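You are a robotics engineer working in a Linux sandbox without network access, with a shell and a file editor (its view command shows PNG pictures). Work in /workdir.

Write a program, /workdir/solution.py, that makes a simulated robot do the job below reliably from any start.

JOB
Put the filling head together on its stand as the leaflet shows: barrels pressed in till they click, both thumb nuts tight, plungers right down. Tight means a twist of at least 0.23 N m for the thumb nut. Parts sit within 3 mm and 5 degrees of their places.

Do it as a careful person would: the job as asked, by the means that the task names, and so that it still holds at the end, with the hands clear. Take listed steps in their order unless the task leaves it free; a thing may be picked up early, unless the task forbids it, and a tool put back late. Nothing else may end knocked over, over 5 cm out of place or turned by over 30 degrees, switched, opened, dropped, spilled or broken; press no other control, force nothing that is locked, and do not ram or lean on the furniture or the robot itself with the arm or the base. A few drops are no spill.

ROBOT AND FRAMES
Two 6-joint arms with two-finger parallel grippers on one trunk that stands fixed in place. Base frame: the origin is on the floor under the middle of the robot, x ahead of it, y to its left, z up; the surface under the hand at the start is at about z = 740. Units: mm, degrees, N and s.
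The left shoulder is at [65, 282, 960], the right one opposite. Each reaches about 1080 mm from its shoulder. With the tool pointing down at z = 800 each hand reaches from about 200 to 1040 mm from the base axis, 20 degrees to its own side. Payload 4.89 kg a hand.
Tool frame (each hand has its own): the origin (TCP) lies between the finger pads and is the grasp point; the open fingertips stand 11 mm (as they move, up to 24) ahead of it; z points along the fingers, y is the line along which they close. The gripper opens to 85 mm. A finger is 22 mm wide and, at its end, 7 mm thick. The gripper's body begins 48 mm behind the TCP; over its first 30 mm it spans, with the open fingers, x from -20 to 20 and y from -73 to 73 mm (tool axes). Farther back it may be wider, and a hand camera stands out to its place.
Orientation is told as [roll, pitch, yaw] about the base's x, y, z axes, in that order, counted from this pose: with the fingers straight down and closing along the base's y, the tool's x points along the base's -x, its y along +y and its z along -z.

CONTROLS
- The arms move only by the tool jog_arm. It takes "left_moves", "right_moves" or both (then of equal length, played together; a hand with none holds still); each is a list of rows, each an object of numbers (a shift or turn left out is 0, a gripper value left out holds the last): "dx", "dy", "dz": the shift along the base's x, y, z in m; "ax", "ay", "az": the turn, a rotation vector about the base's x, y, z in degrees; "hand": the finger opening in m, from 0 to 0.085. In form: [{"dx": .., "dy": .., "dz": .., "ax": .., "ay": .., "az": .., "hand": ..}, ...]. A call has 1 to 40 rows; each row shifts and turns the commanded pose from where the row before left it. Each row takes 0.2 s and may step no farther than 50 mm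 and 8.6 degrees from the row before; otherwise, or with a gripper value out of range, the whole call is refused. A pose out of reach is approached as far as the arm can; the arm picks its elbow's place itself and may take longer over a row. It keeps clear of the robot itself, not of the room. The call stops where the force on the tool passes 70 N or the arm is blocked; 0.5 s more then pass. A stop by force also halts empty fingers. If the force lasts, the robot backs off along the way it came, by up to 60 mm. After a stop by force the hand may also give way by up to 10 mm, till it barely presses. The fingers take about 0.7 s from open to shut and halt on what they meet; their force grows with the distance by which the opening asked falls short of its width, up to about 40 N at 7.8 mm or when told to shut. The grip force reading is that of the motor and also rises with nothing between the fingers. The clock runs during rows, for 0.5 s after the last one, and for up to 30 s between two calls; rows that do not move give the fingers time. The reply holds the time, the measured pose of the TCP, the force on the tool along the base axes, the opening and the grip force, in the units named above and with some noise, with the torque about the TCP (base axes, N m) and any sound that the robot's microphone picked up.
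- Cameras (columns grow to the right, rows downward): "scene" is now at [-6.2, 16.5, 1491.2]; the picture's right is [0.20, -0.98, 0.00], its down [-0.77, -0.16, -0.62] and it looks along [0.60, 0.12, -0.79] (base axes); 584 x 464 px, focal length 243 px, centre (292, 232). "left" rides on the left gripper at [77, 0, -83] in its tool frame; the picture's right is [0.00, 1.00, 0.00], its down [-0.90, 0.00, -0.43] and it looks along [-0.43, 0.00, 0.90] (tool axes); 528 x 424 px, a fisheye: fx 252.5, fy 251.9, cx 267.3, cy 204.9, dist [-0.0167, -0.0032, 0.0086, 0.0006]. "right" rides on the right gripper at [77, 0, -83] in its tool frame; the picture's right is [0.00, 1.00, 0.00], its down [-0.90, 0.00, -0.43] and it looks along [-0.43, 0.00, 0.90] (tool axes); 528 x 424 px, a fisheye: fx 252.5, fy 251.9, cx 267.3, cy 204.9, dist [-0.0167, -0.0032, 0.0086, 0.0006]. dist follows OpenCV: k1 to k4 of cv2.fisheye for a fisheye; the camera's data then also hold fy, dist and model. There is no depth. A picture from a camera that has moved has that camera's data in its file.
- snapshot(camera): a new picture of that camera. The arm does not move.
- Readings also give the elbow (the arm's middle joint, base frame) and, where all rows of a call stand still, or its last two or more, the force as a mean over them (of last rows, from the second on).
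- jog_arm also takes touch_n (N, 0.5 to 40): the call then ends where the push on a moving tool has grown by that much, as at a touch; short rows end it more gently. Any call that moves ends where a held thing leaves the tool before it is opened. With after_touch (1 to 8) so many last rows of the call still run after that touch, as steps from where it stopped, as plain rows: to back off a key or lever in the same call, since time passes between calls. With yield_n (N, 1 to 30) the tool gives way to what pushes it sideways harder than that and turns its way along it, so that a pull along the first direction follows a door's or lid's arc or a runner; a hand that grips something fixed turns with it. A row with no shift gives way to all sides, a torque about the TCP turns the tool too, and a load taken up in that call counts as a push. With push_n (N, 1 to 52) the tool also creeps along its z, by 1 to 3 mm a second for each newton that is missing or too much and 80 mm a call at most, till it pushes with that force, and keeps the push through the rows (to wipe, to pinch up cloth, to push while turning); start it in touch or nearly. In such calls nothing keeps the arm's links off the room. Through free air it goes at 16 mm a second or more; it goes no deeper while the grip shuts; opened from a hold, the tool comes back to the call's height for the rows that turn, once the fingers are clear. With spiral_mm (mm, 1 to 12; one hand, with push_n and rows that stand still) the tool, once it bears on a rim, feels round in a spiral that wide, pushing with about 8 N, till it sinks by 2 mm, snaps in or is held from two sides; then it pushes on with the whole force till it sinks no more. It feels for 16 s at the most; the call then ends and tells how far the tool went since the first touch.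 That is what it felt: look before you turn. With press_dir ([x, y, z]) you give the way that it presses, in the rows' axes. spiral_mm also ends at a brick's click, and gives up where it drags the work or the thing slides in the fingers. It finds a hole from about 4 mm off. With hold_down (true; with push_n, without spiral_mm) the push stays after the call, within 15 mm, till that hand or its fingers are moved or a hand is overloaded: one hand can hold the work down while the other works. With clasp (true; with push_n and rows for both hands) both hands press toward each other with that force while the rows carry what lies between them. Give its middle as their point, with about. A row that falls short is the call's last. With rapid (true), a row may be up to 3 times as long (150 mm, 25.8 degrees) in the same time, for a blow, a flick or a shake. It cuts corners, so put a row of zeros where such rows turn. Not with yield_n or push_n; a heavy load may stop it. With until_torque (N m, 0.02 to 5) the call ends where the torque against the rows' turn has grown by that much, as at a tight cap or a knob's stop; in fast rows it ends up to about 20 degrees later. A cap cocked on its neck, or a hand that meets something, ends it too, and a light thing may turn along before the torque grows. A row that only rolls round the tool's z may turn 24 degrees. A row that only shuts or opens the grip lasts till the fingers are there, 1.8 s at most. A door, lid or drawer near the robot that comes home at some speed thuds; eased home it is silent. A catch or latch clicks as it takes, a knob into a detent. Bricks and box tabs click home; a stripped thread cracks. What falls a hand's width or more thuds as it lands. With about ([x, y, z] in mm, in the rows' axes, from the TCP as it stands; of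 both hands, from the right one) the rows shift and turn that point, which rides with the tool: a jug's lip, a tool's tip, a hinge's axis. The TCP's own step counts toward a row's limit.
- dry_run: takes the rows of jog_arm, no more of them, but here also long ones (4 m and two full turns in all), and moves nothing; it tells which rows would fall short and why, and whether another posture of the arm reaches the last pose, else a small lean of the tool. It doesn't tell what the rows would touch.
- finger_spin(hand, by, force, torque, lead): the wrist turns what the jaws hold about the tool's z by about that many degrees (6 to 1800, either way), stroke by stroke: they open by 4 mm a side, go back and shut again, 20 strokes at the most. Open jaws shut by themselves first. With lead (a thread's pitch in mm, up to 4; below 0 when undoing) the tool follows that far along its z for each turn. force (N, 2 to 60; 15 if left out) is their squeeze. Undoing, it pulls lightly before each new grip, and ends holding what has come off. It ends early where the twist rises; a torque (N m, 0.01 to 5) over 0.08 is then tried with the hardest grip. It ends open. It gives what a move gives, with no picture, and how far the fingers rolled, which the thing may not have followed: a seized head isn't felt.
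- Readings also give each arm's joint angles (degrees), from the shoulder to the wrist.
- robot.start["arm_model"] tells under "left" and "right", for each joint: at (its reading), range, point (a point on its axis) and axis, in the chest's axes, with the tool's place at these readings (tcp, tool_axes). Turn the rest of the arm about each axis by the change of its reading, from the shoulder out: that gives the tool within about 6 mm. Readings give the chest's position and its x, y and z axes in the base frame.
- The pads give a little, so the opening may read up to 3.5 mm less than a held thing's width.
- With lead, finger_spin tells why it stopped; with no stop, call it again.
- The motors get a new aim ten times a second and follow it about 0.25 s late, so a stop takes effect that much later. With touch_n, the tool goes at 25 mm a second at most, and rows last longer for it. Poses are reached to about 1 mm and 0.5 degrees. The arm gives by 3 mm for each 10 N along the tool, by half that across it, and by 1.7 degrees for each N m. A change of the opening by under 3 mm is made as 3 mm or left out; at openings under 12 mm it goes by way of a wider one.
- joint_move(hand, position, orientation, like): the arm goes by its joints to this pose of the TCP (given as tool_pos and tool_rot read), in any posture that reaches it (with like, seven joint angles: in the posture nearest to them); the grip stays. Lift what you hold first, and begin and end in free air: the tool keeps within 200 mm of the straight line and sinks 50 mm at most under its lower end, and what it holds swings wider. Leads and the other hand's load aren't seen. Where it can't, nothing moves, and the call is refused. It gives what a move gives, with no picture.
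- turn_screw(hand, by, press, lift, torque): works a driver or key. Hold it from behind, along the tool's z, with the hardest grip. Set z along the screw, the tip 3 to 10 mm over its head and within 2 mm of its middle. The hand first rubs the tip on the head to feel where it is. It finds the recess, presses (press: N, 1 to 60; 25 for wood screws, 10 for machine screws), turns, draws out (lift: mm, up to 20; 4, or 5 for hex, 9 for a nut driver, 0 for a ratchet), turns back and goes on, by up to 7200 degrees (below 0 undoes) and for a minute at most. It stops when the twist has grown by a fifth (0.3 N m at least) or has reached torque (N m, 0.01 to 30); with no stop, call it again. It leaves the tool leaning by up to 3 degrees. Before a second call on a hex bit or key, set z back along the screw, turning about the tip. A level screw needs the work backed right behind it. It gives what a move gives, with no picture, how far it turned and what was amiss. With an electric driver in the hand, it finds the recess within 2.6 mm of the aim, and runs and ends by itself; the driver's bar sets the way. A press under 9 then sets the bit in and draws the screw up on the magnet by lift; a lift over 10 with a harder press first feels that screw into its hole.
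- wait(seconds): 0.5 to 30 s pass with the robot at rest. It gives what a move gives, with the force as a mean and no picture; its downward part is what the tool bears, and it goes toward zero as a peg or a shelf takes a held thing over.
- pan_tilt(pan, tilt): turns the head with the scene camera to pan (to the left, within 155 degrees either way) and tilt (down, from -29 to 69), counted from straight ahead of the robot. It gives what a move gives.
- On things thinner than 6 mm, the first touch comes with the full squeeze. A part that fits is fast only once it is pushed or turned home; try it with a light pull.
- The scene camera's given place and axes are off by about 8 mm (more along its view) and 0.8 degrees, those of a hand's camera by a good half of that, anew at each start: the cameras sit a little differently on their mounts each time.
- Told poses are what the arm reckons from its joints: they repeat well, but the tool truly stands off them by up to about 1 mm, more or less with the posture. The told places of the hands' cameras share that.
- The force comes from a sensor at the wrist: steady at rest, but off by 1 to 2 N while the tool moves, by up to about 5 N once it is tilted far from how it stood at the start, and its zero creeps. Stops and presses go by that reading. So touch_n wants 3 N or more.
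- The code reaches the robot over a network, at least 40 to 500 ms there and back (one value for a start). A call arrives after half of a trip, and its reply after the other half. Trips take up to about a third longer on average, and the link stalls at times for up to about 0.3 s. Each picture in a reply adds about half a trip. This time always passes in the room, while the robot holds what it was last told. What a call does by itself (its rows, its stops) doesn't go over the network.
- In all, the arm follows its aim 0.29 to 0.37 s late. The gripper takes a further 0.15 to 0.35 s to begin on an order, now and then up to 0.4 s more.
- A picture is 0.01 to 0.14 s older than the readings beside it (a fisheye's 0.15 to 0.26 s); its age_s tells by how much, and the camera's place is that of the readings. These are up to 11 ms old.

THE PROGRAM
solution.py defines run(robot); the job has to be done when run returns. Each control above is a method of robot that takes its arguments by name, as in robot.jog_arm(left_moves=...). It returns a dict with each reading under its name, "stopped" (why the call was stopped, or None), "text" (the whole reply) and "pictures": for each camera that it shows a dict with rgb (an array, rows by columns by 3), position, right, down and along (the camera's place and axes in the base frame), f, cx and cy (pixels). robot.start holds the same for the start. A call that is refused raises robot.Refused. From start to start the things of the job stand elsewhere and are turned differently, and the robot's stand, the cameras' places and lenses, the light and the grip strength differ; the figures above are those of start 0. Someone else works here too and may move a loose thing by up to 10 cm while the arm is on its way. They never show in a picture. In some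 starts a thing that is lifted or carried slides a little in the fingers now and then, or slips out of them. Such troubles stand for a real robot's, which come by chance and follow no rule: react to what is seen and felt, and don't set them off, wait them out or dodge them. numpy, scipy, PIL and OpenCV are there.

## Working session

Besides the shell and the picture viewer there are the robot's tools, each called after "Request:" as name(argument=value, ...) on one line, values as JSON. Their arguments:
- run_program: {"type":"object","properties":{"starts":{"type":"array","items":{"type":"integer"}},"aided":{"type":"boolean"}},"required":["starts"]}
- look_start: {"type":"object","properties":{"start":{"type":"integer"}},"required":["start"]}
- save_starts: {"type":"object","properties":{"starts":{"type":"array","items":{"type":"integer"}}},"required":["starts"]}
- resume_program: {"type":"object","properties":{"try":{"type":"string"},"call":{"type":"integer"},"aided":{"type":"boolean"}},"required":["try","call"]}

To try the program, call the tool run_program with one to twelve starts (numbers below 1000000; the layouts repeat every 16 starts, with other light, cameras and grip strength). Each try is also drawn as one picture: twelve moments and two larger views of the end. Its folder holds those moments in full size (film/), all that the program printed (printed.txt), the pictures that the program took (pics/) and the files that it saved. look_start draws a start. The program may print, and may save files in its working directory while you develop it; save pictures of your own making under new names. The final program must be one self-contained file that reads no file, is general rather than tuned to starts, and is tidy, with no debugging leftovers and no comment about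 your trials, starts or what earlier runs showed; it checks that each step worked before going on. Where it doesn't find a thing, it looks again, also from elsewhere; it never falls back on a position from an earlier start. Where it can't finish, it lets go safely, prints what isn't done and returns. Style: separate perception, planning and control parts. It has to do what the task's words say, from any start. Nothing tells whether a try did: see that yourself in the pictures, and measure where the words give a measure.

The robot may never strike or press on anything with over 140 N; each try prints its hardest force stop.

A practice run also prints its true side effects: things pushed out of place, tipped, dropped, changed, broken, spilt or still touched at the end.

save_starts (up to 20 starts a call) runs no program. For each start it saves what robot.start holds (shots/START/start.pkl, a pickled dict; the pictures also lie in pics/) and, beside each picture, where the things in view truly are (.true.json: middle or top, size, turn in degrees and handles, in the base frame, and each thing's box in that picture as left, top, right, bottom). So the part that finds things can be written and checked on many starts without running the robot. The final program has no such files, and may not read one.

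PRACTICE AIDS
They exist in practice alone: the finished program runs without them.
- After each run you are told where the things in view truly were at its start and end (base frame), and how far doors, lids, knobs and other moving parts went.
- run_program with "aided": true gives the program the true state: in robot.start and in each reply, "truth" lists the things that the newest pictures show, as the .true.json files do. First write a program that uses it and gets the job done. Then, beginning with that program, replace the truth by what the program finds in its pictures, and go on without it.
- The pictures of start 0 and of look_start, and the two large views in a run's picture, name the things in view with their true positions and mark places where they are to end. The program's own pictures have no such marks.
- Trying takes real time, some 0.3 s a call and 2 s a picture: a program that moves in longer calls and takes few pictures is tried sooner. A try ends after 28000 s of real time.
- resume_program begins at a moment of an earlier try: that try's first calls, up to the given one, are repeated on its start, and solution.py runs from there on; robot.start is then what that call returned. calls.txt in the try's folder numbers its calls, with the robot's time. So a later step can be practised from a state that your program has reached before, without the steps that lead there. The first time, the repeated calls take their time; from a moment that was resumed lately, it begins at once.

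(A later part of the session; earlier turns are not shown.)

```bash
cd /workdir && cat src/o_job.py; cat dev/rec.py dev/replay.py dev/lib.py dev/t_parts.py dev/par.sh dev/build.py dev/ed.py
```

```text
# ======================================================================================================
# The job
# ======================================================================================================

# Poses (x, y, z, yaw, lean) in the station's frame from which the left hand surveys it; the right mirrors them.
SURVEY = [(-150, 230, 300, 0, -15), (90, 260, 320, -60, -10), (50, 70, 310, 10, -8), (-30, 10, 215, -80, -10),
          (-30, -40, 215, 80, -10), (-150, 40, 170, 0, 25), (-20, 215, 175, 0, -15)]
OUTSKIRTS = [(-260, 60, 260, 0, -20), (-230, 400, 280, 30, -15), (60, 430, 300, 0, -10), (200, 330, 330, -70, 0)]

HOVER = 14.0
CLICK_FORCE, PLUNGER_FORCE = 22.0, 14.0
NUT_PITCH, NUT_THREAD, NUT_TORQUE = 1.25, 5.0, 0.4


def centred(kind, held, grip):
    """A part's pose in the tool, once the closing jaws have centred and squared it."""
    planned = grip.tool.inverse()
    pitch = angle_about(planned.axis, held.axis * np.sign(held.axis @ planned.axis), Y) if abs(planned.axis[1]) < 0.5 else 0
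    axes = turn(pitch * Y) @ planned.R
    anchor = np.r_[0, 0, np.clip(grip.tool.to_world([0, 0, 15])[2], -kind.skin[:, 2].max(), kind.skin[:, 2].max())]
    seen = held.to_world(anchor * np.sign(held.axis @ planned.axis))
    return Pose([seen[0], planned.to_world(anchor)[1], seen[2]] - axes @ anchor, axes)


class Job:
    def __init__(self, robot):
        readings = dict(robot.start)
        self.hands = [Hand(robot, side, readings) for side in ("left", "right")]
        self.first_views = [hand.view(robot.start["pictures"][hand.side]) for hand in self.hands]
        self.scene = self.planner = None

    # Getting about

    def travel(self, hand, goal, opening=None):
        """Takes the hand by a clear way to the goal, and gives it this opening."""
        if hand is not self.planner.active:
            for other in self.hands:
                if other is not hand and norm(other.pose.p - other.park.p) > 20:
                    self.planner.active = other
                    self.travel(other, other.park)
            self.planner.active = hand
        space = self.planner.space(hand, [hand.part], clearance=6)
        corners = space.route(hand.pose, goal, hand.opening, hand.load)
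        if corners is None and opening is not None:
            corners = space.route(hand.pose, goal, opening)
            if corners:
                hand.let_go(opening)
        if corners is None:
            raise Mishap(f"the {hand.side} arm has no clear way")
        hand.follow(corners, 16 if hand.part else 24, opening)

    def withdraw(self, hand):
        """Backs the hand out of a tight place, by touch."""
        for _ in range(3):
            space = self.planner.space(hand, [hand.part], clearance=-10)
            if space.gap(hand.pose, hand.opening, hand.load) > 6 and hand.pose.p[2] > self.scene.table + 55:
                break
            ways = [Z] if hand.part else [Z, -hand.pose.axis, unit(Z - hand.pose.axis)]
            way = max(ways, key=lambda way: sum(max(-9, space.gap(hand.pose.shifted(step * way), hand.opening))
                                                for step in (8, 16, 28, 40)))
            hand.feel(40 * way, 5, touch=15)

    # Looking

    def tour(self, stops):
        """Views from the given poses, taken by each hand in turn."""
        views = []
        for hand in sorted(self.hands, key=lambda hand: hand is not self.planner.active):
            for x, y, z, yaw, lean in stops:
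                goal = self.scene.station * Pose([x, hand.sign * y, z], hand_axes(hand.sign * yaw, lean))
                if self.planner.space(hand, parked=True).gap(goal, hand.opening) > 5:
                    self.travel(hand, goal)
                    views.append(hand.look())
        return views

    def survey(self):
        """Finds the station, calibrates the cameras on it and enters all that stands on the table."""
        views = self.first_views
        for _ in range(3):
            station, score = find_station_roughly(views)
            self.scene = Scene(station)
            self.scene.surroundings = [block(260, 0, 180, 700, 0, LEAFLET_HEIGHT if score > 0.5 else 400).moved(station)]
            self.planner = Planner(self.scene, self.hands)
            if score < 0.5:
                views = [self.look_from_above(hand) for hand in self.hands]
                continue
            views = self.tour(SURVEY)
            station, quality = calibrate(views, station)
            if quality > 0.5:
                break
        else:
            raise Mishap("the stand wasn't found")
        self.scene = self.planner.scene = Scene(station)
        views += self.first_views
        find_surroundings(self.scene, views)
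        for kind in (PLATE, PLUNGER, NOZZLE, BARREL, NUT):
            self.scene.parts += find_parts(kind, self.scene, views, len(kind.seats))
        find_clutter(self.scene, views)

    def look_from_above(self, hand):
        hand.follow([Pose([hand.pose.p[0] % 200 + 420, 170 * hand.sign, TABLE_HEIGHT + 400], TOOL_DOWN)], 24)
        return hand.look()

    def look_round(self, kind, pose, count, without=()):
        """Views of a place from so many sides."""
        views = []
        for _ in range(count):
            for hand in sorted(self.hands, key=lambda hand: hand is not self.planner.active):
                goal = self.planner.viewpoint(hand, kind, pose, [view.pose.p for view in views], without)
                if goal:
                    self.travel(hand, goal)
                    views.append(hand.look())
                    break
        return views

    def missing(self, kind):
        return len(kind.seats) - sum(part.kind is kind for part in self.scene.parts)

    def search(self, kind, last_seen=None):
        """Looks for the parts of this kind that the scene lacks: near where one was, then all over the table."""
        views = []
        if last_seen is not None:
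            views = self.look_round(kind, Pose([*last_seen[:2], self.scene.table + 12]), 3)
            self.scene.parts += find_parts(kind, self.scene, views, self.missing(kind), last_seen)
        for stops in (SURVEY, OUTSKIRTS):
            if self.missing(kind):
                views += self.tour(stops)
                self.scene.parts += find_parts(kind, self.scene, views, self.missing(kind))

    def find_again(self, part):
        self.scene.parts.remove(part)
        self.search(part.kind, part.pose.to_world(part.kind.blob))

    # Picking up and laying down

    def grasp(self, pick):
        """Looks at the part once more and grips it; False if it isn't where the pick was planned."""
        hand, part = pick.hand, pick.part
        self.travel(hand, pick.tool.shifted(pick.approach), pick.opening)
        fit = fit_again(part, hand.look(), self.scene)
        if not fit.sound:
            print(f"The {part.kind.name} isn't where it was; looking for it.")
            self.planner.failed.append(pick.tool)
            self.find_again(part)
            return False
        tool = fit.pose * part.pose.inverse() * pick.tool
        if part.kind.round and abs(part.pose.axis[2]) > 0.9:
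            tool = pick.tool.shifted(fit.pose.to_world(part.kind.blob) - part.pose.to_world(part.kind.blob))
        part.pose = fit.pose
        if self.planner.space(hand, [part], clearance=0).gap(tool, pick.opening, None, 1) < -0.3:
            return False
        hand.settle(tool.shifted(pick.approach))
        ahead = tool.p - hand.pose.p
        left = hand.feel(ahead - 7 * unit(ahead), 5)
        if left < 2:
            left = hand.feel(tool.p - hand.pose.p, 1.5)
        if left < 2:
            hand.shut()
            if abs(hand.opening - pick.grip.width + 0.3) < 1.3:
                hand.hold(part, centred(part.kind, hand.pose.inverse() * part.pose, pick.grip))
                return True
            hand.let_go(pick.opening)
        print(f"The fingers didn't get a good hold of the {part.kind.name}; looking again.")
        self.planner.failed.append(pick.tool)
        hand.feel(tool.p + pick.approach - hand.pose.p, 5, touch=15)
        self.find_again(part)
        return False

    def lift(self, pick):
        for shift in pick.lift:
            if pick.hand.feel(shift, 5, touch=10) > 5:
                raise Mishap(f"the {pick.part.kind.name} is caught")

    def release(self, hand, retreat):
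        hand.let_go(hand.opening + RELEASE)
        hand.feel(retreat, 5, touch=10)

    def lay_out(self, hand, seat=None):
        """Lays the held part on the open table and finds it there again."""
        part = hand.part
        placement = seat and self.planner.laying_out(hand, part, hand.held, hand.width, seat)
        placement = placement or self.planner.laying_out(hand, part, hand.held, hand.width, None)
        if not placement:
            raise Mishap(f"there is no room to lay the {part.kind.name} down")
        self.travel(hand, placement.tool.shifted(30 * Z))
        if hand.feel(-20 * Z, 4) < 2:
            hand.feel(-14 * Z, 1.2, touch=4)
        self.release(hand, placement.retreat)
        self.find_again(part)

    # Fitting

    def line_up(self, hand, seat):
        """Brings the held part upright just over its seat, as the camera shows it to sit in the fingers."""
        part, kind, looked = hand.part, hand.part.kind, False
        for _ in range(4):
            space = self.planner.space(hand, [part])
            best = best_placement(space, kind, hand.held, seat, hand.pose if looked else None)
            if not best or contact_length(kind.body, hand.held) < 4:
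                return None
            hover = best[1].tool.shifted((kind.entry + HOVER - best[1].short) * Z)
            if not (looked and norm(hover.p - hand.pose.p) < 3 and angle(part.pose.axis * np.sign(part.pose.axis[2]), Z) < 2.5):
                self.travel(hand, hover)
                fit = fit_held(part, hand.pose, [hand.look()], self.scene)
                if not fit.sound:
                    return None
                hand.held, part.pose, looked = hand.pose.inverse() * fit.pose, fit.pose, True
            else:
                hand.settle(hover)
                return best[1]
        return None

    def lower(self, hand, seat, short):
        """Lowers the held part by touch till it is so far short of its seat; False if it won't go in."""
        kind = hand.part.kind

        def height():
            return hand.part.pose.p[2] - seat.p[2]

        hand.feel(-(height() - kind.entry - 3) * Z, 4)
        for _ in range(3):
            stretches = [(kind.entry - 4, 1.2), (short + 7, 3)] if kind.entry > 30 else []
            for level, pace in stretches + [(short, 1.2)]:
                if height() > level and hand.feel(-(height() - level) * Z, pace) > 1.5:
                    break
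            if height() < short + 2.5:
                return True
            hand.feel_for_hole(10)
        return height() < short + 2.5

    def press_home(self, hand, force):
        """Pushes the held part down till the push has grown by this much."""
        hand.feel(-(force + 6) * Z, 1.2, touch=force)

    def tighten(self, hand, seat):
        """Screws the nut down till it is tight; False if it doesn't get tight."""
        turned = 0
        for _ in range(4):
            rolled, tight = hand.screw(1800, NUT_PITCH, NUT_TORQUE)
            turned += rolled
            if tight:
                return True
        return False

    def fit(self, hand, index):
        """Fits the held part to that seat and makes sure that it sits there."""
        part, kind = hand.part, hand.part.kind
        seat, clicks = self.scene.seat(kind, index), hand.clicks
        for _ in range(3):
            if self.seat_of(part) == index:
                placement = Placement(hand.pose, 0, -45 * hand.pose.axis)
            else:
                placement = self.line_up(hand, seat)
            if not placement:
                break
            if self.lower(hand, seat, NUT_THREAD if kind is NUT else placement.short):
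                done = self.make_fast(hand, seat, clicks)
                self.release(hand, placement.retreat)
                return self.check(hand, part, index, done)
            print(f"The {kind.name} didn't go in; lining it up again.")
            hand.feel((seat.p[2] + kind.entry + HOVER - part.pose.p[2]) * Z, 4, touch=15)
        self.lay_out(hand, seat)

    def make_fast(self, hand, seat, clicks):
        """What the lowered part still needs: a click, a tight twist or a last push. False if that fails."""
        kind = hand.part.kind
        if kind is NUT:
            return self.tighten(hand, seat)
        if kind is BARREL:
            for force in (CLICK_FORCE, 1.6 * CLICK_FORCE):
                if hand.clicks == clicks:
                    self.press_home(hand, force)
            return hand.clicks > clicks
        if kind is not NOZZLE:
            self.press_home(hand, PLUNGER_FORCE if kind is PLUNGER else 8)
        return True

    def seat_of(self, part):
        """The open seat in which a part already stands, if not yet home; or None."""
        for index in self.scene.open_seats(part.kind):
            x, y, z = self.scene.seat(part.kind, index).to_local(part.pose.p)
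            if np.hypot(x, y) < 3 and -4 < z < part.kind.entry - 2 and abs(part.pose.axis[2]) > 0.98:
                return index
        return None

    def check(self, hand, part, index, done):
        """Looks whether the part sits in its seat, and enters it there if so."""
        kind, seat = part.kind, self.scene.seat(part.kind, index)
        views = [hand.look()]
        for more in (0, 2):
            views += self.look_round(kind, seat, more, [part])
            fit = fit_upright(Evidence(kind, views, self.scene.solids([part])), seat, kind.entry)
            if fit.sound and norm(fit.pose.p - seat.p) < 2 and done:
                part.pose, part.seat = seat, index
                return
        print(f"The {kind.name} isn't home yet.")
        if fit.sound:
            part.pose = fit.pose
        else:
            self.find_again(part)

    def advance(self, kind):
        """One move toward filling the next seat of this kind."""
        if not self.scene.loose(kind):
            self.search(kind)
        parts = self.scene.loose(kind)
        if not parts:
            raise Mishap(f"no {kind.name} is to be found")
        begun = [part for part in parts if self.seat_of(part) is not None]
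        index = self.seat_of(begun[0]) if begun else self.scene.open_seats(kind)[0]
        seat = self.scene.seat(kind, index)
        plan = self.planner.next_pick(begun[:1] or parts, seat)
        if not plan:
            self.find_again(parts[0])
            raise Mishap(f"no {kind.name} can be gripped")
        pick, direct = plan
        if not self.grasp(pick):
            return
        if not (begun and direct):
            self.lift(pick)
        if direct:
            self.fit(pick.hand, index)
        else:
            self.lay_out(pick.hand, seat if pick.part.kind is kind else None)

    def recover(self, mishap):
        """Frees the hands after a mishap, and finds what they lost."""
        for hand in self.hands:
            part = hand.part
            if part and isinstance(mishap, Dropped):
                hand.part = None
                hand.jog(4 * STILL)
                self.withdraw(hand)
                self.find_again(part)
            elif hand is self.planner.active:
                self.withdraw(hand)
                if part:
                    self.lay_out(hand)

    def assemble(self):
        self.survey()
        for kind in KINDS:
            mishap = None
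            for _ in range(8 + 4 * len(kind.seats)):
                try:
                    if mishap:
                        self.recover(mishap)
                    mishap = None
                    if self.scene.open_seats(kind):
                        self.advance(kind)
                except Mishap as new:
                    print(f"Mishap: {new}.")
                    mishap = new
            if self.scene.open_seats(kind):
                return

    def finish(self):
        """Lets go, clears the hands and prints what isn't done."""
        for hand in self.hands if self.planner else []:
            try:
                self.withdraw(hand)
                self.travel(hand, hand.park)
            except Mishap as mishap:
                print(f"Mishap: {mishap}.")
        fitted = [(part.kind, part.seat) for part in self.scene.parts] if self.scene else []
        undone = [f"{kind.name} {index + 1}" for kind in KINDS for index in range(len(kind.seats))
                  if (kind, index) not in fitted]
        print("Not done: " + ", ".join(undone) + "." if undone else "The filling head is put together.")


def run(robot):
    job = Job(robot)
    try:
        job.assemble()
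    except Mishap as mishap:
        print(f"Mishap: {mishap}.")
    finally:
        job.finish()


# ---- development recorder (not part of the final program)
import pickle, time, traceback
LOG=open('log.txt','w'); CALLS=[]; TRUTH=[[]]; CUR=[None]
def log(*a): print(*a,file=LOG,flush=True)
_print=print
def fmt(v,n=1): return '['+' '.join(f'{x:.{n}f}' for x in v)+']'
class Rec:
    def __init__(s,r): s._r=r; s.start=r.start; s.Refused=r.Refused; s.n=0
    def __getattr__(s,name):
        def f(**kw):
            s.n+=1; rep=getattr(s._r,name)(**kw); small=dict(rep)
            if rep.get('pictures'): small['pictures']={k:{**p,'rgb':cv2.imencode('.png',np.asarray(p['rgb']))[1].tobytes()} for k,p in rep['pictures'].items()}
            CALLS.append((name,kw,small)); TRUTH[0]=rep.get('truth') or TRUTH[0]
            if name=='snapshot': log(f'  #{s.n} snap',kw['camera']); return rep
            h=kw.get('hand') or ('left' if 'left_moves' in kw else 'right'); rows=kw.get(h+'_moves',[])
            opt={k:v for k,v in kw.items() if not k.endswith('_moves')}
            extra=[l for l in rep['text'].split('\n') if not l.startswith(('left','right','chest','head','clock','stopped'))]
            log(f"  #{s.n} t{rep['clock']:.0f} {h[0]} {name[:3]} {len(rows)} {opt or ''} {fmt(rep[h+'_tool_pos'])} F{fmt(rep[h+'_ft_force'],0)} w{rep[h+'_width']}",(rep['stopped'] or '')[:200],extra or '')
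            return rep
        return f
NAMES={'nozzle':'filling nozzle','barrel':'dosing barrel','guide plate':'guide plate','thumb nut':'thumb nut','plunger':'dosing plunger'}
def vs_truth(kind,pose):
    T=[t for t in TRUTH[0] if t['name']==NAMES[kind.name]]
    if not T: return ''
    t=min(T,key=lambda t:norm(pose.p-t['centre'])); a=angle(pose.axis,Z)
    return f"err{fmt(pose.p-t['centre'])} tilt {a:.1f}/{t['tilt']}"
def spy(name,show):
    old=globals()[name]
    def new(*a,**k):
        t=time.process_time(); r=old(*a,**k); log(name,show(r,*a),f'({time.process_time()-t:.1f}s)')
        if name in('fit_again','fit_held','fit_upright','find_parts','calibrate'):
            J=CUR[0]; CALLS.append(('note',name,dict(parts=[(p.kind.name,p.pose.p,p.pose.R,p.seat) for p in J.scene.parts],which=[i for i,p in enumerate(J.scene.parts) if p is a[0]],station=(J.scene.station.p,J.scene.station.R),
              cams={h.side:(h.camera.mount.p,h.camera.mount.R,h.camera.arm_error) for h in J.hands},surround=[(s.pose.p,s.pose.R,s.half) for s in J.scene.surroundings],result=(r.pose.p,r.pose.R) if isinstance(r,Fit) else None)))
        return r
    globals()[name]=new
def showfit(r,kind,before): return f"{kind.name} m{r.match:.2f} s{r.share:.2f} moved{fmt(r.pose.p-before.p)} {angle(r.pose.axis,before.axis):.1f}deg {vs_truth(kind,r.pose)}"
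spy('fit_again',lambda r,p,*a:showfit(r,p.kind,p.pose))
spy('fit_held',lambda r,p,*a:showfit(r,p.kind,p.pose))
spy('fit_upright',lambda r,e,pose,rise:showfit(r,e.kind,pose))
spy('find_parts',lambda r,k,sc,*a:k.name+' '+'; '.join(fmt(sc.station.to_local(p.pose.p),0)+f'{angle(p.pose.axis,Z):.0f}' for p in r))
spy('calibrate',lambda r,*a:f'{fmt(r[0].p)} yaw {bearing(r[0].R[:,0]):.2f} q{r[1]:.2f} '+' '.join(fmt(h.camera.arm_error) for h in CUR[0].hands))
def spym(cls,name,show):
    old=getattr(cls,name)
    def new(s,*a,**k):
        t=time.process_time(); r=old(s,*a,**k); log(name,show(r,*a),f'({time.process_time()-t:.1f}s)'); return r
    setattr(cls,name,new)
spym(Planner,'next_pick',lambda r,*a:r and f"=== {r[0].part.kind.name} {r[0].hand.side} direct={r[1]} at{fmt(CUR[0].scene.station.to_local(r[0].part.pose.p),0)} slant{angle(r[0].grip.tool.axis,-Z):.0f} w{r[0].grip.width} open{r[0].opening} lean{angle(r[0].tool.axis,-Z):.0f} camz{r[0].grip.tool.R[2,0]:.1f} lift{len(r[0].lift)}")
spym(Planner,'laying_out',lambda r,*a:r and fmt(CUR[0].scene.station.to_local(r.tool.p),0))
spym(Job,'line_up',lambda r,*a:r and f'short{r.short} az{bearing(r.tool.axis):.0f}')
spym(Job,'lower',lambda r,hand,seat,short:f'{r} part-seat {fmt(hand.part.pose.p-seat.p)}')
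def print(*a,**k):
    _print(*a,**k)
    if 'file' not in k: _print('!!!',*a,file=LOG,flush=True)
_run=run; _init=Job.__init__
def __init(s,r): CUR[0]=s; _init(s,r)
Job.__init__=__init
def run(robot):
    t=time.time()
    try: _run(Rec(robot))
    except BaseException: print(traceback.format_exc()[-1200:])
    finally:
        log('real',round(time.time()-t),'cpu',round(time.process_time()))
        pickle.dump(dict(start=robot.start,calls=CALLS),open('calls.pkl','wb'))
from lib import *
KIND={k.name:k for k in KINDS}
class Run:
    def __init__(s,name):
        d=pickle.load(open(f'/workdir/runs/{name}/calls.pkl','rb')); s.start=d['start']; st=s.start
        s.cams={h:Camera(st['pictures'][h],tool_of(st,h)) for h in('left','right')}
        s.first=[View(s.cams[h],st['pictures'][h],tool_of(st,h),85) for h in s.cams]
        s.calls={}; s.notes=[]; s.read={0:dict(st)}; n=0; cur=dict(st)
        for name,kw,rep in d['calls']:
            if name=='note': s.notes.append((n,kw,rep)); continue
            n+=1; s.calls[n]=(name,kw,rep); cur={**cur,**{k:v for k,v in rep.items() if k!='pictures'}}; s.read[n]=cur
        s._v={}; s.use(s.notes[min(2,len(s.notes)-1)][2])
    def use(s,note):
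        for h,(p,R,e) in note['cams'].items(): s.cams[h].mount=Pose(p,R); s.cams[h].arm_error=e
    def snaps(s,a=0,b=10**9): return [n for n,c in s.calls.items() if c[0]=='snapshot' and a<=n<=b]
    def view(s,n):
        if n not in s._v:
            name,kw,rep=s.calls[n]; h=kw['camera']; p=dict(rep['pictures'][h]); p['rgb']=cv2.imdecode(np.frombuffer(p['rgb'],np.uint8),1)
            s._v[n]=View(s.cams[h],p,tool_of(s.read[n],h),min(85,s.read[n][h+'_width'])); s._v[n].raw=p['rgb']; s._v[n].side=h
        return s._v[n]
    def truth(s,n,kind=None): return [t for t in s.calls[n][2].get('truth',[]) if kind is None or t['name']==NAME[kind.name]]
    def scene(s,note):
        sc=Scene(Pose(*note['station'])); sc.surroundings=[Box(Pose(p,R),h) for p,R,h in note['surround']]
        for k,p,R,seat in note['parts']: q=Part(KIND[k],Pose(p,R)); q.seat=seat; sc.parts.append(q)
        if 'bounds' in note: sc.bounds=note['bounds']
        return sc
    def note_at(s,n): return [x for x in s.notes if x[0]>=n][0][2]
def zoom(v,centre,half,k):
    px=v.project(np.asarray(centre,float)); M=np.float32([[k,0,half*k-px[0]*k],[0,k,half*k-px[1]*k]])
    return cv2.warpAffine(np.ascontiguousarray(v.raw[:,:,::-1]),M,(int(2*half*k),)*2,flags=cv2.INTER_CUBIC),M
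def overlay(im,M,v,solids,col=(0,0,255),hiders=()):
    P=v.project(visible_edges(solids,v.pose.p,solids+list(hiders),2.5)[0]); dots(im,P@M[:,:2].T+M[:,2]-.5,1,col,0)
import sys,pickle,glob,json,time,os
sys.path.insert(0,'/workdir/dev')
import build
open('/workdir/tmp/sol.py','w').write(build.source())
sys.path.insert(0,'/workdir/tmp')
from sol import *
import sol
np.set_printoptions(precision=2,suppress=True,linewidth=170)
def tool_of(rep,h): return Pose(rep[h+'_tool_pos'],Rotation.from_euler('xyz',rep[h+'_tool_rot'],degrees=True).as_matrix()@TOOL_DOWN)
def truths(i):
    T=[]
    for f in glob.glob(f'/workdir/shots/{i%16}/pics/*.true.json'):
        for t in json.load(open(f))['things']:
            if not any(t['name']==u['name'] and t['centre']==u['centre'] for u in T): T.append(t)
    return T
def true_station(i):
    t=[t for t in truths(i) if t['name']=='guide plate'][0]
    return Pose([t['centre'][0]+120,t['centre'][1],740])
def survey(i,ks=range(7),with_start=True):
    d=pickle.load(open(glob.glob(f'/workdir/runs/0[01][09]_start{i}/survey.pkl')[0],'rb')); s=d['start']
    cams={h:Camera(s['pictures'][h],tool_of(s,h)) for h in('left','right')}
    V0=[View(cams[h],s['pictures'][h],tool_of(s,h),85) for h in cams]
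    V=[View(cams[x['h']],x['pic'],tool_of(x['rep'],x['h']),85) for x in d['shots'] if x['k'] in ks]
    T=truths(i)
    for x in d['shots']:
        for t in x['truth']:
            if not any(t['name']==u['name'] and norm(np.subtract(t['centre'],u['centre']))<3 for u in T): T.append(t)
    return s,cams,V0,V,T
def calibrated(i,ks=range(7)):
    s,cams,V0,V,T=survey(i,ks); st,m=pickle.load(open(f'/workdir/tmp/cal{i}_7.pkl','rb'))
    for h,c in cams.items(): c.mount,c.arm_error=m[h]
    return s,cams,V0,V,T,st
def canvas(v,k=2): return cv2.resize(np.clip(v.rgb[:,:,::-1],0,255).astype(np.uint8),None,fx=k,fy=k,interpolation=cv2.INTER_CUBIC)
def dots(im,px,k,col=(0,0,255),r=1):
    for p in px:
        if np.all(np.abs(p)<2000): cv2.circle(im,(int((p[0]+.5)*k),int((p[1]+.5)*k)),r,col,-1)
def sheet(ims,cols,out='/workdir/tmp/a.png'):
    h=max(i.shape[0] for i in ims); w=max(i.shape[1] for i in ims)
    ims=[cv2.copyMakeBorder(i,0,h-i.shape[0],0,w-i.shape[1],0) for i in ims]
    while len(ims)%cols: ims.append(np.zeros_like(ims[0]))
    cv2.imwrite(out,np.vstack([np.hstack(ims[i:i+cols]) for i in range(0,len(ims),cols)]))
NAME={'nozzle':'filling nozzle','barrel':'dosing barrel','guide plate':'guide plate','thumb nut':'thumb nut','plunger':'dosing plunger'}
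def crop(v,k,poses,size=130,mask=True,extra=12):
    c=poses[0].p; px=v.project(c); r=252*(k.skin[:,2].max()+extra if k is not PLATE else 125)/norm(c-v.pose.p); h=size/2
    M=np.float32([[h/r,0,h-px[0]*h/r],[0,h/r,h-px[1]*h/r]])
    out=[cv2.warpAffine(np.clip(v.rgb[:,:,::-1],0,255).astype(np.uint8),M,(size,size),flags=cv2.INTER_CUBIC)]
    if mask: out.append(cv2.warpAffine(np.dstack([v.colour(k)*200]*3).astype(np.uint8),M,(size,size)))
    for im in out:
        for q,col in zip(poses,((0,0,255),(0,255,255),(255,0,255))):
            S=placed(k.solids,q); P=v.project(visible_edges(S,v.pose.p,S,2)[0]); dots(im,P@M[:,:2].T+M[:,2]-.5,1,col,0)
    return out
def scene_of(i):
    sc=pickle.load(open(f'/workdir/tmp/scene{i}.pkl','rb'))
    for p in sc.parts: p.kind=[k for k in KINDS if k.name==p.kind][0]
    return sc
from lib import *
mode=sys.argv[1]
if mode=='free': sol.table_seeds=lambda *a:[]
for i in map(int,sys.argv[2:]):
    s,cams,V0,V,T,st=calibrated(i,range(7)); V=V0+V
    sc=Scene(st); find_surroundings(sc,V); line=f'{i}:'
    for k in (PLATE,PLUNGER,NOZZLE,BARREL,NUT):
        t=time.time(); n=len(k.seats); ps=find_parts(k,sc,V,n); sc.parts+=ps[:n]
        def err(pose):
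            tt=min([t for t in T if t['name']==NAME[k.name]],key=lambda t:norm(pose.p-t['centre'])); e=pose.p-st.p+true_station(i).p-tt['centre']
            a=angle(pose.axis,Z); return e,(min(abs(a-tt['tilt']),abs(180-a-tt['tilt'])) if k in(BARREL,) else abs(a-tt['tilt']))
        E=[err(p.pose) for p in ps[:n]]
        line+=f" {k.name[:2]}{max([norm(e) for e,a in E],default=0):.1f}/{max([a for e,a in E],default=0):.0f}({time.time()-t:.0f}s)"+(' MISSING' if len(ps)<n else '')
    find_clutter(sc,V)
    print(line,flush=True)
    for p in sc.parts: p.kind=p.kind.name
    if mode!='free': pickle.dump(sc,open(f'tmp/scene{i}.pkl','wb'))
#!/bin/bash
# par.sh script [args]: runs it on layouts 0-7 and 8-15 in parallel
export OMP_NUM_THREADS=1; cd /workdir
python3 "$@" 0 1 2 3 4 5 6 7 > tmp/o1.txt 2>&1 & sleep 2; python3 "$@" 8 9 10 11 12 13 14 15 > tmp/o2.txt 2>&1; wait; cat tmp/o1.txt tmp/o2.txt
import glob,sys
def source(extra=(),upto='z'):
    return ''.join(open(f).read() for f in sorted(glob.glob('/workdir/src/*.py')) if f.split('/')[-1][0]<=upto)+''.join(open(f).read() for f in extra)
if __name__=='__main__':
    up='z'; a=sys.argv[1:]
    if a and len(a[0])==1: up=a.pop(0)
    open('/workdir/solution.py','w').write(source(a,up).rstrip()+'\n')
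def sub(f,a,b,n=1):
    f=f if '/' in f else __import__('glob').glob(f'/workdir/src/{f}_*.py')[0]
    s=open(f).read(); assert a in s,(f,a); open(f,'w').write(s.replace(a,b,n))
def between(f,a,b,new):
    f=f if '/' in f else __import__('glob').glob(f'/workdir/src/{f}_*.py')[0]
    s=open(f).read(); i=s.index(a); j=s.index(b,i+1) if b else len(s); open(f,'w').write(s[:i]+new+s[j:])
```

```bash
cd /workdir && grep -v '^  #' runs/011_start0/log.txt | cut -c1-170 | head -90; ls runs/011_start0 runs/011_start0/film | head -30
```

```text
calibrate [624.4 64.9 740.0] yaw -0.01 q0.86 [0.4 -0.1 0.1] [-0.4 0.1 -0.1] (3.5s)
fit_upright guide plate m0.64 s0.69 moved[0.1 -0.1 -0.3] 0.5deg err[0.4 -0.2 -0.3] tilt 0.5/0 (0.2s)
find_parts guide plate [-120 -0 20]1 (1.5s)
fit_upright plunger m0.84 s0.70 moved[0.3 -0.6 0.5] 0.5deg err[0.6 -0.7 0.5] tilt 0.5/0 (0.1s)
fit_upright plunger m0.86 s0.64 moved[0.2 -0.4 -0.2] 0.4deg err[0.5 -0.5 -0.2] tilt 0.4/0 (0.2s)
fit_upright plunger m0.86 s0.66 moved[0.3 -0.2 0.1] 0.4deg err[0.6 -0.4 0.1] tilt 0.4/0 (0.2s)
find_parts plunger [10 -260 64]1; [10 -171 63]0; [10 -215 63]0 (1.5s)
fit_upright nozzle m0.00 s0.08 moved[1.1 -0.1 1.4] 0.1deg err[148.4 -163.2 48.4] tilt 0.1/89 (0.2s)
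fit_upright nozzle m0.00 s0.11 moved[0.1 0.3 4.1] 1.1deg err[147.4 -204.8 51.1] tilt 1.1/89 (0.2s)
fit_upright nozzle m0.00 s0.06 moved[0.4 0.1 2.3] 0.5deg err[147.7 -121.0 49.2] tilt 0.5/89 (0.2s)
find_parts nozzle [-147 163 14]89; [91 284 14]90; [-198 262 14]89 (33.7s)
fit_upright barrel m0.07 s0.15 moved[0.4 1.4 2.2] 2.3deg err[-27.2 24.3 32.2] tilt 2.3/95 (0.2s)
fit_upright barrel m0.14 s0.21 moved[0.1 1.5 2.3] 1.7deg err[20.5 -16.6 31.3] tilt 1.7/84 (0.2s)
fit_upright barrel m0.10 s0.19 moved[1.9 0.4 3.1] 3.0deg err[22.3 26.3 32.1] tilt 3.0/84 (0.2s)
find_parts barrel [-10 234 14]84; [38 148 13]96; [-45 302 11]90 (3.6s)
find_parts thumb nut [-78 -231 8]0; [-206 -25 8]0 (3.4s)
next_pick === nozzle left direct=True at[-198 262 14] slant55 w28.0 open44.0 lean34 camz-0.8 lift1 (1.5s)
fit_again nozzle m0.89 s0.66 moved[-0.2 0.2 -0.0] 0.8deg err[0.4 -0.2 -0.3] tilt 89.5/89 (0.2s)
fit_held nozzle m0.86 s0.67 moved[1.3 0.1 -0.2] 0.6deg err[2.5 -0.6 0.3] tilt 0.6/1 (0.3s)
line_up short5 az-15 (0.6s)
lower True part-seat [2.4 -0.1 0.6] (0.0s)
fit_upright nozzle m0.86 s0.56 moved[0.8 0.5 0.1] 0.5deg err[1.1 0.3 0.1] tilt 0.5/0 (0.0s)
next_pick === nozzle left direct=True at[91 284 14] slant55 w28.0 open44.0 lean35 camz-0.8 lift1 (1.3s)
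fit_again nozzle m0.88 s0.65 moved[-0.4 0.1 -0.0] 0.1deg err[0.4 -0.5 -0.3] tilt 89.5/89 (0.3s)
fit_held nozzle m0.85 s0.57 moved[1.0 -1.0 -0.2] 0.3deg err[1.6 -2.0 0.0] tilt 0.5/1 (0.4s)
fit_held nozzle m0.84 s0.60 moved[0.2 -0.1 -0.1] 0.6deg err[1.9 -2.3 -0.2] tilt 1.0/0 (0.3s)
line_up short8 az-60 (1.2s)
lower True part-seat [0.3 -1.1 9.6] (0.0s)
fit_upright nozzle m0.84 s0.53 moved[0.4 -0.0 0.3] 1.7deg err[0.7 -0.2 0.3] tilt 1.7/0 (0.0s)
next_pick === nozzle left direct=False at[-147 163 14] slant105 w12 open28 lean16 camz-1.0 lift1 (0.2s)
fit_again nozzle m0.88 s0.60 moved[-0.3 -0.0 -0.0] 0.5deg err[0.6 0.0 -0.3] tilt 89.5/89 (0.2s)
laying_out [-251 93 31] (2.3s)
fit_upright nozzle m0.00 s0.00 moved[0.0 0.0 0.0] 0.0deg err[0.4 41.9 -0.0] tilt 0.0/0 (0.0s)
find_parts nozzle [-256 100 14]89 (1.7s)
next_pick === nozzle right direct=True at[-256 100 14] slant55 w28.0 open44.0 lean34 camz-0.8 lift1 (1.0s)
fit_again nozzle m0.88 s0.60 moved[-0.5 0.3 -0.0] 0.1deg err[-0.3 0.2 -0.3] tilt 89.5/89 (0.2s)
fit_held nozzle m0.85 s0.65 moved[1.0 1.2 -0.3] 0.3deg err[0.8 1.7 -0.1] tilt 0.6/1 (0.3s)
line_up short8 az60 (0.6s)
lower True part-seat [0.1 0.9 8.9] (0.0s)
fit_upright nozzle m0.84 s0.54 moved[0.0 0.4 -0.1] 1.4deg err[0.4 0.2 -0.1] tilt 1.4/0 (0.0s)
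next_pick === barrel left direct=True at[-45 302 11] slant55 w22.0 open38.0 lean35 camz-0.8 lift1 (0.5s)
fit_again barrel m0.84 s0.60 moved[-0.1 -0.4 -0.0] 0.1deg err[0.8 -0.1 -0.3] tilt 90.0/90 (0.2s)
fit_held barrel m0.93 s0.56 moved[0.5 -0.1 -0.1] 0.9deg err[2.1 -0.1 0.6] tilt 0.8/180 (0.2s)
line_up short0 az-15 (0.6s)
lower True part-seat [1.0 -0.2 1.6] (0.0s)
fit_upright barrel m0.87 s0.57 moved[0.2 -0.1 -0.1] 0.5deg err[0.6 -0.2 -0.1] tilt 0.5/180 (0.0s)
next_pick === barrel left direct=True at[38 148 13] slant65 w22.0 open38.0 lean31 camz-0.9 lift1 (0.4s)
fit_again barrel m0.80 s0.61 moved[-0.1 0.4 -0.0] 0.2deg err[0.2 0.6 -0.5] tilt 95.6/95 (0.2s)
fit_held barrel m0.93 s0.54 moved[-0.0 0.3 0.1] 1.2deg err[1.4 0.2 0.4] tilt 1.3/1 (0.2s)
line_up short0 az15 (0.5s)
lower True part-seat [-1.9 1.2 1.0] (0.0s)
fit_upright barrel m0.91 s0.45 moved[0.5 0.7 -0.1] 0.5deg err[0.9 0.6 -0.1] tilt 0.5/0 (0.0s)
next_pick === barrel left direct=True at[-10 234 14] slant55 w22.0 open32.0 lean30 camz-0.8 lift1 (1.1s)
fit_again barrel m0.86 s0.69 moved[0.1 0.0 -0.0] 0.2deg err[0.2 0.6 -1.0] tilt 83.7/84 (0.2s)
fit_held barrel m0.93 s0.57 moved[1.6 -0.2 0.3] 0.8deg err[2.8 -0.6 0.2] tilt 1.2/0 (0.2s)
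line_up short0 az-15 (0.8s)
lower True part-seat [-0.4 -0.1 1.2] (0.0s)
fit_upright barrel m0.85 s0.56 moved[0.4 0.5 -0.5] 0.2deg err[0.8 0.4 -0.5] tilt 0.2/0 (0.0s)
next_pick === guide plate left direct=True at[-120 -0 20] slant0 w36.0 open52.0 lean1 camz0.0 lift1 (0.1s)
fit_again guide plate m0.63 s0.48 moved[-0.4 0.4 -0.0] 0.0deg err[0.0 0.2 -0.3] tilt 0.5/0 (0.3s)
fit_held guide plate m0.61 s0.59 moved[0.4 0.0 -0.6] 0.2deg err[1.3 -0.7 -1.3] tilt 0.4/1 (0.3s)
line_up short0 az-101 (0.5s)
lower True part-seat [0.4 -0.5 -0.6] (0.0s)
fit_upright guide plate m0.79 s0.72 moved[0.4 -0.3 -0.7] 0.3deg err[0.8 -0.4 -0.7] tilt 0.3/0 (0.0s)
next_pick === thumb nut left direct=True at[-206 -25 8] slant0 w28.0 open44.0 lean0 camz0.0 lift1 (0.6s)
fit_again thumb nut m0.71 s0.57 moved[-0.4 0.1 -0.0] 0.0deg err[0.0 0.0 0.5] tilt 0.0/0 (0.2s)
fit_held thumb nut m0.70 s0.43 moved[0.4 -0.1 -0.8] 2.2deg err[1.0 -0.4 -1.4] tilt 1.9/0 (0.2s)
line_up short0 az-15 (0.4s)
lower True part-seat [0.8 -0.0 4.5] (0.0s)
fit_upright thumb nut m0.75 s0.56 moved[1.2 -0.5 -1.5] 1.3deg err[1.6 -0.6 -1.0] tilt 1.3/0 (0.0s)
next_pick === thumb nut left direct=True at[-78 -231 8] slant0 w28.0 open44.0 lean0 camz0.0 lift1 (0.6s)
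fit_again thumb nut m0.78 s0.43 moved[0.4 -0.2 -0.0] 0.0deg err[1.1 -0.4 0.5] tilt 0.0/0 (0.2s)
fit_held thumb nut m0.69 s0.40 moved[-0.3 0.2 0.1] 3.0deg err[0.3 -0.5 -0.4] tilt 2.9/1 (0.2s)
fit_held thumb nut m0.70 s0.46 moved[0.0 0.1 -0.0] 0.1deg err[0.9 0.3 -0.8] tilt 0.2/3 (0.2s)
line_up short0 az-15 (0.7s)
lower True part-seat [-0.1 -0.0 5.2] (0.0s)
fit_upright thumb nut m0.72 s0.54 moved[0.6 0.8 -1.0] 1.2deg err[1.0 0.7 -0.5] tilt 1.2/0 (0.0s)
next_pick === plunger left direct=True at[10 -171 63] slant0 w22.0 open38.0 lean0 camz0.0 lift1 (0.7s)
fit_again plunger m0.82 s0.59 moved[-0.6 0.4 -0.0] 0.0deg err[0.0 0.0 0.1] tilt 0.4/0 (0.2s)
fit_held plunger m0.81 s0.50 moved[1.4 -0.4 -1.1] 0.5deg err[1.8 -0.0 -0.7] tilt 0.5/1 (0.2s)
line_up short0 az159 (0.4s)
lower True part-seat [0.1 0.5 -0.4] (0.0s)
fit_upright plunger m0.80 s0.62 moved[0.2 -0.4 -1.8] 0.1deg err[0.6 -0.5 -1.8] tilt 0.1/0 (0.0s)
next_pick === plunger left direct=True at[10 -215 63] slant0 w22.0 open38.0 lean0 camz0.0 lift1 (1.7s)
fit_again plunger m0.82 s0.58 moved[-0.3 0.7 -0.0] 0.0deg err[0.2 0.2 -0.2] tilt 0.4/0 (0.2s)
fit_held plunger m0.84 s0.53 moved[1.1 -0.4 -2.0] 0.5deg err[2.4 -1.3 -2.2] tilt 0.4/0 (0.2s)
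line_up short0 az170 (0.5s)
lower True part-seat [2.5 -0.2 -6.1] (0.1s)
fit_upright plunger m0.81 s0.58 moved[0.0 -0.5 -1.5] 0.5deg err[0.4 -0.6 -1.5] tilt 0.5/0 (0.1s)
next_pick === plunger left direct=True at[10 -260 64] slant0 w22.0 open38.0 lean1 camz0.0 lift1 (0.7s)
runs/011_start0:
calls.pkl
calls.txt
film
film.png
log.txt
pics
printed.txt
solution.py

runs/011_start0/film:
00_0s.png
01_33s.png
02_75s.png
03_134s.png
04_196s.png
05_249s.png
06_359s.png
07_444s.png
08_626s.png
09_851s.png
10_1146s.png
11_1230s.png
```

View /workdir/runs/011_start0/film.png

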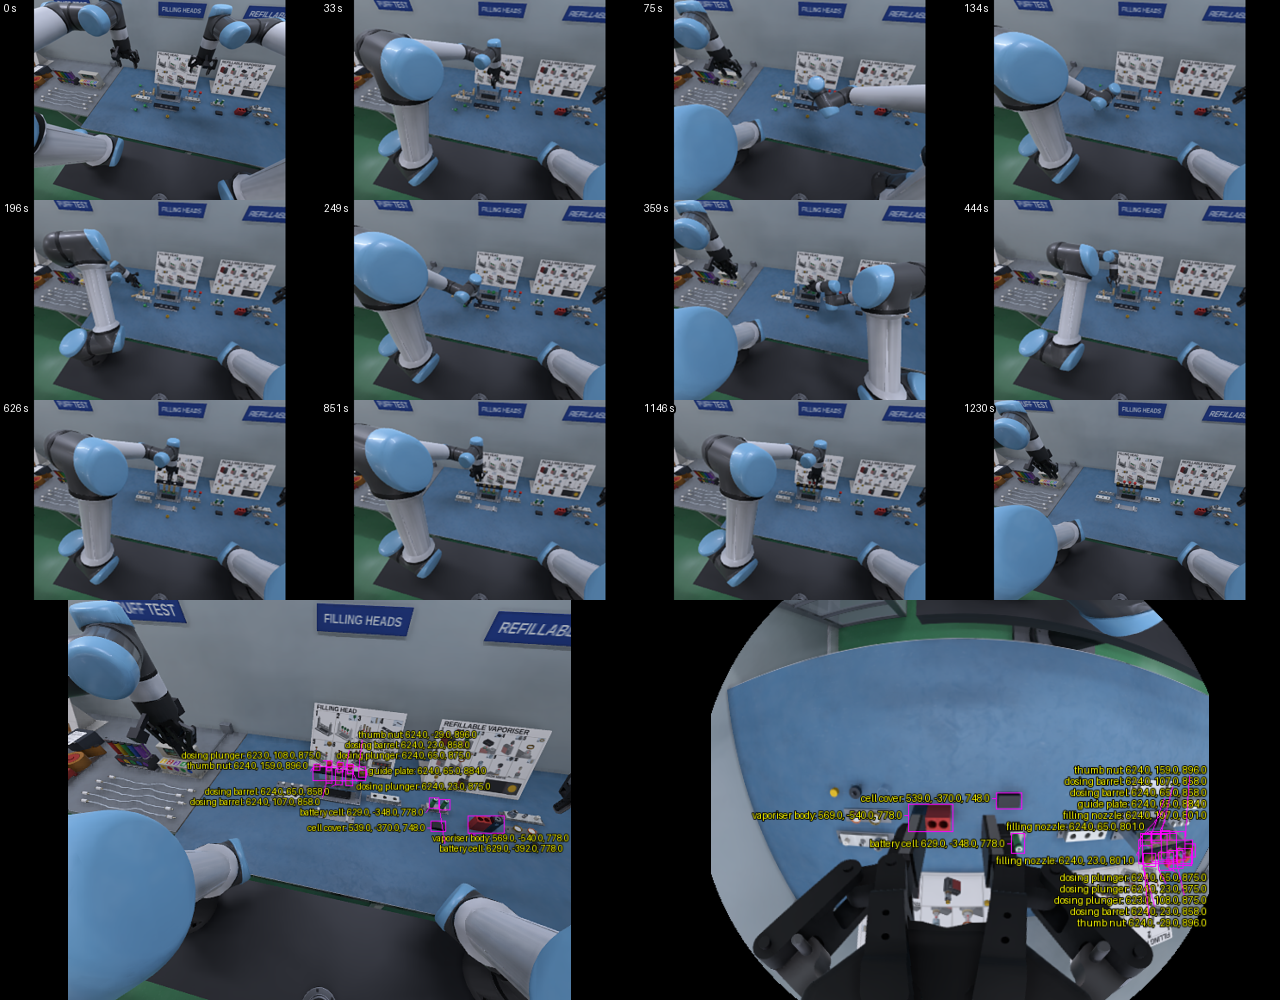

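```bash
cd /workdir && sed -n '/=== nozzle left direct=True at\[-198/,/=== nozzle left direct=True at\[91/p' runs/011_start0/log.txt | cut -c1-200; sed -n '/=== plunger left direct=True at\[10 -215/,$p' runs/011_start0/log.txt | cut -c1-200
```

```text
next_pick === nozzle left direct=True at[-198 262 14] slant55 w28.0 open44.0 lean34 camz-0.8 lift1 (1.5s)
  #27 t111 r jog 25  [380.1 -479.2 1119.1] F[-0 -0 0] w85.3  
  #28 t117 l jog 20  [424.1 266.4 804.3] F[-0 -0 0] w44.5  
  #29 snap left
fit_again nozzle m0.89 s0.66 moved[-0.2 0.2 -0.0] 0.8deg err[0.4 -0.2 -0.3] tilt 89.5/89 (0.2s)
  #30 t120 l jog 3  [424.2 266.4 804.4] F[-1 -0 1] w44.5  
  #31 t121 l jog 3  [425.3 266.5 804.2] F[-1 0 0] w44.5  
  #32 t123 l jog 3  [424.3 266.3 804.1] F[-1 -0 0] w44.5  
  #33 t126 l jog 10 {'touch_n': 5.0} [425.0 288.0 772.7] F[-1 -0 0] w44.5  
  #34 t128 l jog 7 {'touch_n': 5.0} [425.1 292.0 767.2] F[-0 0 0] w44.5  
  #35 t131 l jog 3  [425.3 292.0 767.2] F[-1 0 0] w28.1  
  #36 t134 l jog 10 {'touch_n': 10} [425.3 291.9 806.5] F[-1 0 0] w28.1  
  #37 t143 l jog 39  [610.0 68.0 889.4] F[-0 1 -1] w28.1  
  #38 snap left
fit_held nozzle m0.86 s0.67 moved[1.3 0.1 -0.2] 0.6deg err[2.5 -0.6 0.3] tilt 0.6/1 (0.3s)
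  #39 t146 l jog 3  [609.8 68.0 888.3] F[-0 1 -1] w28.1  
  #40 t147 l jog 3  [609.7 69.2 887.4] F[0 1 -1] w28.1  
  #41 t149 l jog 3  [609.8 68.3 888.5] F[-0 1 -1] w28.1  
line_up short5 az-15 (0.6s)
  #42 t151 l jog 5 {'touch_n': 5.0} [610.0 68.3 876.6] F[0 1 -1] w28.1  
  #43 t154 l jog 8 {'touch_n': 5.0} [609.9 68.3 870.0] F[0 1 -1] w28.1  
  #44 t157 l jog 10 {'touch_n': 5.0} [609.7 68.4 847.6] F[-0 1 -1] w28.1  
  #45 t160 l jog 8 {'touch_n': 5.0} [610.6 68.4 844.8] F[0 1 -1] w28.1 stopped in row 7 (left hand): the force on the tool changed by as much as was asked; the commanded pose now lies on the row's lin
  #46 t167 l jog 2 {'push_n': 10, 'spiral_mm': 4, 'press_dir': [0, 0, -1]} [611.3 68.7 836.2] F[1 -0 -2] w28.1 stopped in row 2 (left hand): it sank and bears again, or is held from two sides; the com
lower True part-seat [2.4 -0.1 0.6] (0.0s)
  #47 t170 l jog 3  [611.3 68.7 836.2] F[0 1 -1] w32.8  
  #48 t173 l jog 11 {'touch_n': 10} [575.2 78.6 860.8] F[0 1 -1] w32.8  
  #49 snap left
fit_upright nozzle m0.86 s0.56 moved[0.8 0.5 0.1] 0.5deg err[1.1 0.3 0.1] tilt 0.5/0 (0.0s)
next_pick === nozzle left direct=True at[91 284 14] slant55 w28.0 open44.0 lean35 camz-0.8 lift1 (1.3s)
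next_pick === plunger left direct=True at[10 -215 63] slant0 w22.0 open38.0 lean0 camz0.0 lift1 (1.7s)
  #273 t1048 l jog 21  [634.3 -150.3 909.6] F[0 0 -0] w38.0  
  #274 snap left
fit_again plunger m0.82 s0.58 moved[-0.3 0.7 -0.0] 0.0deg err[0.2 0.2 -0.2] tilt 0.4/0 (0.2s)
  #275 t1051 l jog 3  [633.0 -149.3 909.7] F[-0 -0 -0] w38.0  
  #276 t1052 l jog 3  [633.0 -149.3 909.7] F[0 0 0] w38.0  
  #277 t1054 l jog 3  [634.1 -149.1 910.6] F[-0 0 -1] w38.0  
  #278 t1057 l jog 10 {'touch_n': 5.0} [633.1 -149.0 872.3] F[-0 -0 -0] w38.0  
  #279 t1060 l jog 7 {'touch_n': 5.0} [633.1 -149.1 864.5] F[-0 0 -0] w38.0  
  #280 t1062 l jog 3  [633.2 -149.1 864.5] F[0 0 -0] w22.1  
  #281 t1065 l jog 11 {'touch_n': 10} [633.4 -149.1 909.5] F[0 0 -1] w22.1  
  #282 t1074 l jog 40  [624.2 23.0 1030.4] F[-0 -0 -1] w22.1  
  #283 t1076 l jog 1  [624.2 23.0 1030.5] F[-0 0 -0] w22.1  
  #284 snap left
fit_held plunger m0.84 s0.53 moved[1.1 -0.4 -2.0] 0.5deg err[2.4 -1.3 -2.2] tilt 0.4/0 (0.2s)
  #285 t1078 l jog 3  [623.0 22.7 1032.3] F[0 0 -1] w22.1  
  #286 t1080 l jog 3  [624.0 22.9 1033.2] F[-0 -0 -1] w22.1  
  #287 t1082 l jog 3  [623.9 23.9 1033.2] F[0 0 -1] w22.1  
line_up short0 az170 (0.5s)
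  #288 t1084 l jog 5 {'touch_n': 5.0} [623.8 23.8 1020.8] F[-0 -0 -0] w22.1  
  #289 t1086 l jog 8 {'touch_n': 5.0} [623.8 23.8 1016.5] F[-0 0 2] w22.1  
  #290 t1104 l jog 2 {'push_n': 10, 'spiral_mm': 4, 'press_dir': [0, 0, -1]} [623.8 23.7 1014.8] F[-0 0 7] w21.6  ['the left tool went since the first touch: [-0.3, -0.2, -1.8]']
  #291 t1106 l jog 3 {'touch_n': 5.0} [623.7 23.7 1014.8] F[-0 0 6] w21.6  
  #292 t1107 l jog 26 {'touch_n': 5.0} [624.0 23.4 1014.7] F[-0 0 1] w21.6 stopped in row 3 (left hand): the force on the tool changed by as much as was asked; the commanded pose now lies on the row's
  #293 t1125 l jog 2 {'push_n': 10, 'spiral_mm': 4, 'press_dir': [0, 0, -1]} [624.2 23.4 1013.1] F[-2 0 8] w21.6  ['the left tool went since the first touch: [0.6, -0.6, -1.5]']
  #294 t1127 l jog 25 {'touch_n': 5.0} [625.4 22.9 1012.9] F[0 -0 0] w21.6 stopped in row 3 (left hand): the force on the tool changed by as much as was asked; the commanded pose now lies on the row's
  #295 t1146 l jog 2 {'push_n': 10, 'spiral_mm': 4, 'press_dir': [0, 0, -1]} [627.1 23.6 932.6] F[0 0 -0] w21.3  ['the left tool went since the first touch: [1.9, 0.1, -80.2]']
lower True part-seat [2.5 -0.2 -6.1] (0.1s)
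  #296 t1148 l jog 19 {'touch_n': 14.0} [627.3 23.2 932.5] F[-0 0 1] w21.3 stopped in row 8 (left hand): the force on the tool changed by as much as was asked; the commanded pose now lies on the row's
  #297 t1150 l jog 3  [627.3 23.3 932.5] F[-0 0 -0] w26.0  
  #298 t1154 l jog 11 {'touch_n': 10} [627.3 23.3 977.3] F[-0 0 -1] w26.0  
  #299 snap left
fit_upright plunger m0.81 s0.58 moved[0.0 -0.5 -1.5] 0.5deg err[0.4 -0.6 -1.5] tilt 0.5/0 (0.1s)
next_pick === plunger left direct=True at[10 -260 64] slant0 w22.0 open38.0 lean1 camz0.0 lift1 (0.7s)
  #300 t1162 l jog 23  [633.4 -194.1 910.5] F[-0 -0 -0] w38.0  
  #301 snap left
fit_again plunger m0.81 s0.53 moved[-0.4 0.9 -0.0] 0.0deg err[0.2 0.2 0.5] tilt 0.5/0 (0.2s)
  #302 t1164 l jog 3  [633.0 -192.9 910.1] F[-0 0 -0] w38.0  
  #303 t1166 l jog 3  [633.0 -193.0 910.0] F[-0 0 -0] w38.0  
  #304 t1167 l jog 3  [633.0 -193.1 911.0] F[-0 0 -0] w38.0  
  #305 t1170 l jog 10 {'touch_n': 5.0} [633.2 -193.2 872.8] F[-0 1 -0] w38.0  
  #306 t1173 l jog 7 {'touch_n': 5.0} [633.2 -193.4 865.8] F[0 0 0] w38.0  
  #307 t1175 l jog 3  [633.2 -193.4 865.9] F[0 0 -0] w22.1  
  #308 t1178 l jog 11 {'touch_n': 10} [633.2 -192.9 910.9] F[-0 0 -1] w22.1  
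  #309 t1188 l jog 40  [539.7 80.0 1048.0] F[-0 0 -1] w22.1  
  #310 t1194 l jog 27  [622.4 106.3 1030.8] F[0 0 -0] w22.1  
  #311 snap left
fit_held plunger m0.81 s0.54 moved[0.4 0.1 0.6] 0.6deg err[0.6 -0.4 1.0] tilt 0.9/1 (0.2s)
  #312 t1197 l jog 3  [624.8 106.8 1030.6] F[-0 -0 -1] w22.1  
  #313 t1199 l jog 3  [624.0 105.6 1030.7] F[-0 -0 -1] w22.1  
  #314 t1200 l jog 3  [623.7 106.5 1030.6] F[-0 -0 -1] w22.1  
line_up short0 az146 (0.6s)
  #315 t1202 l jog 5 {'touch_n': 5.0} [624.0 106.9 1020.4] F[-0 0 -0] w22.1  
  #316 t1205 l jog 9 {'touch_n': 5.0} [624.3 106.6 1012.5] F[0 0 -1] w22.1  
  #317 t1211 l jog 25 {'touch_n': 5.0} [624.5 106.5 943.6] F[-0 -1 -1] w22.1  
  #318 t1214 l jog 8 {'touch_n': 5.0} [624.4 106.6 937.9] F[-0 -0 2] w22.1  
lower True part-seat [0.5 0.4 1.1] (0.0s)
  #319 t1216 l jog 19 {'touch_n': 14.0} [624.9 106.7 937.9] F[-0 -0 1] w22.1 stopped in row 8 (left hand): the force on the tool changed by as much as was asked; the commanded pose now lies on the row
  #320 t1218 l jog 3  [623.9 106.5 937.9] F[-0 0 -0] w27.3  
  #321 t1222 l jog 11 {'touch_n': 10} [624.7 106.7 982.3] F[-0 -0 -0] w27.3  
  #322 snap left
fit_upright plunger m0.80 s0.64 moved[0.5 -0.1 -1.6] 0.5deg err[1.9 -1.3 -1.6] tilt 0.5/0 (0.1s)
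  #323 t1228 l jog 22  [378.9 480.6 1120.6] F[0 0 -1] w27.3  
  #324 t1230 r jog 3  [380.8 -479.7 1120.5] F[-1 0 0] w32.8  
!!! The filling head is put together.
real 2576 cpu 89
```

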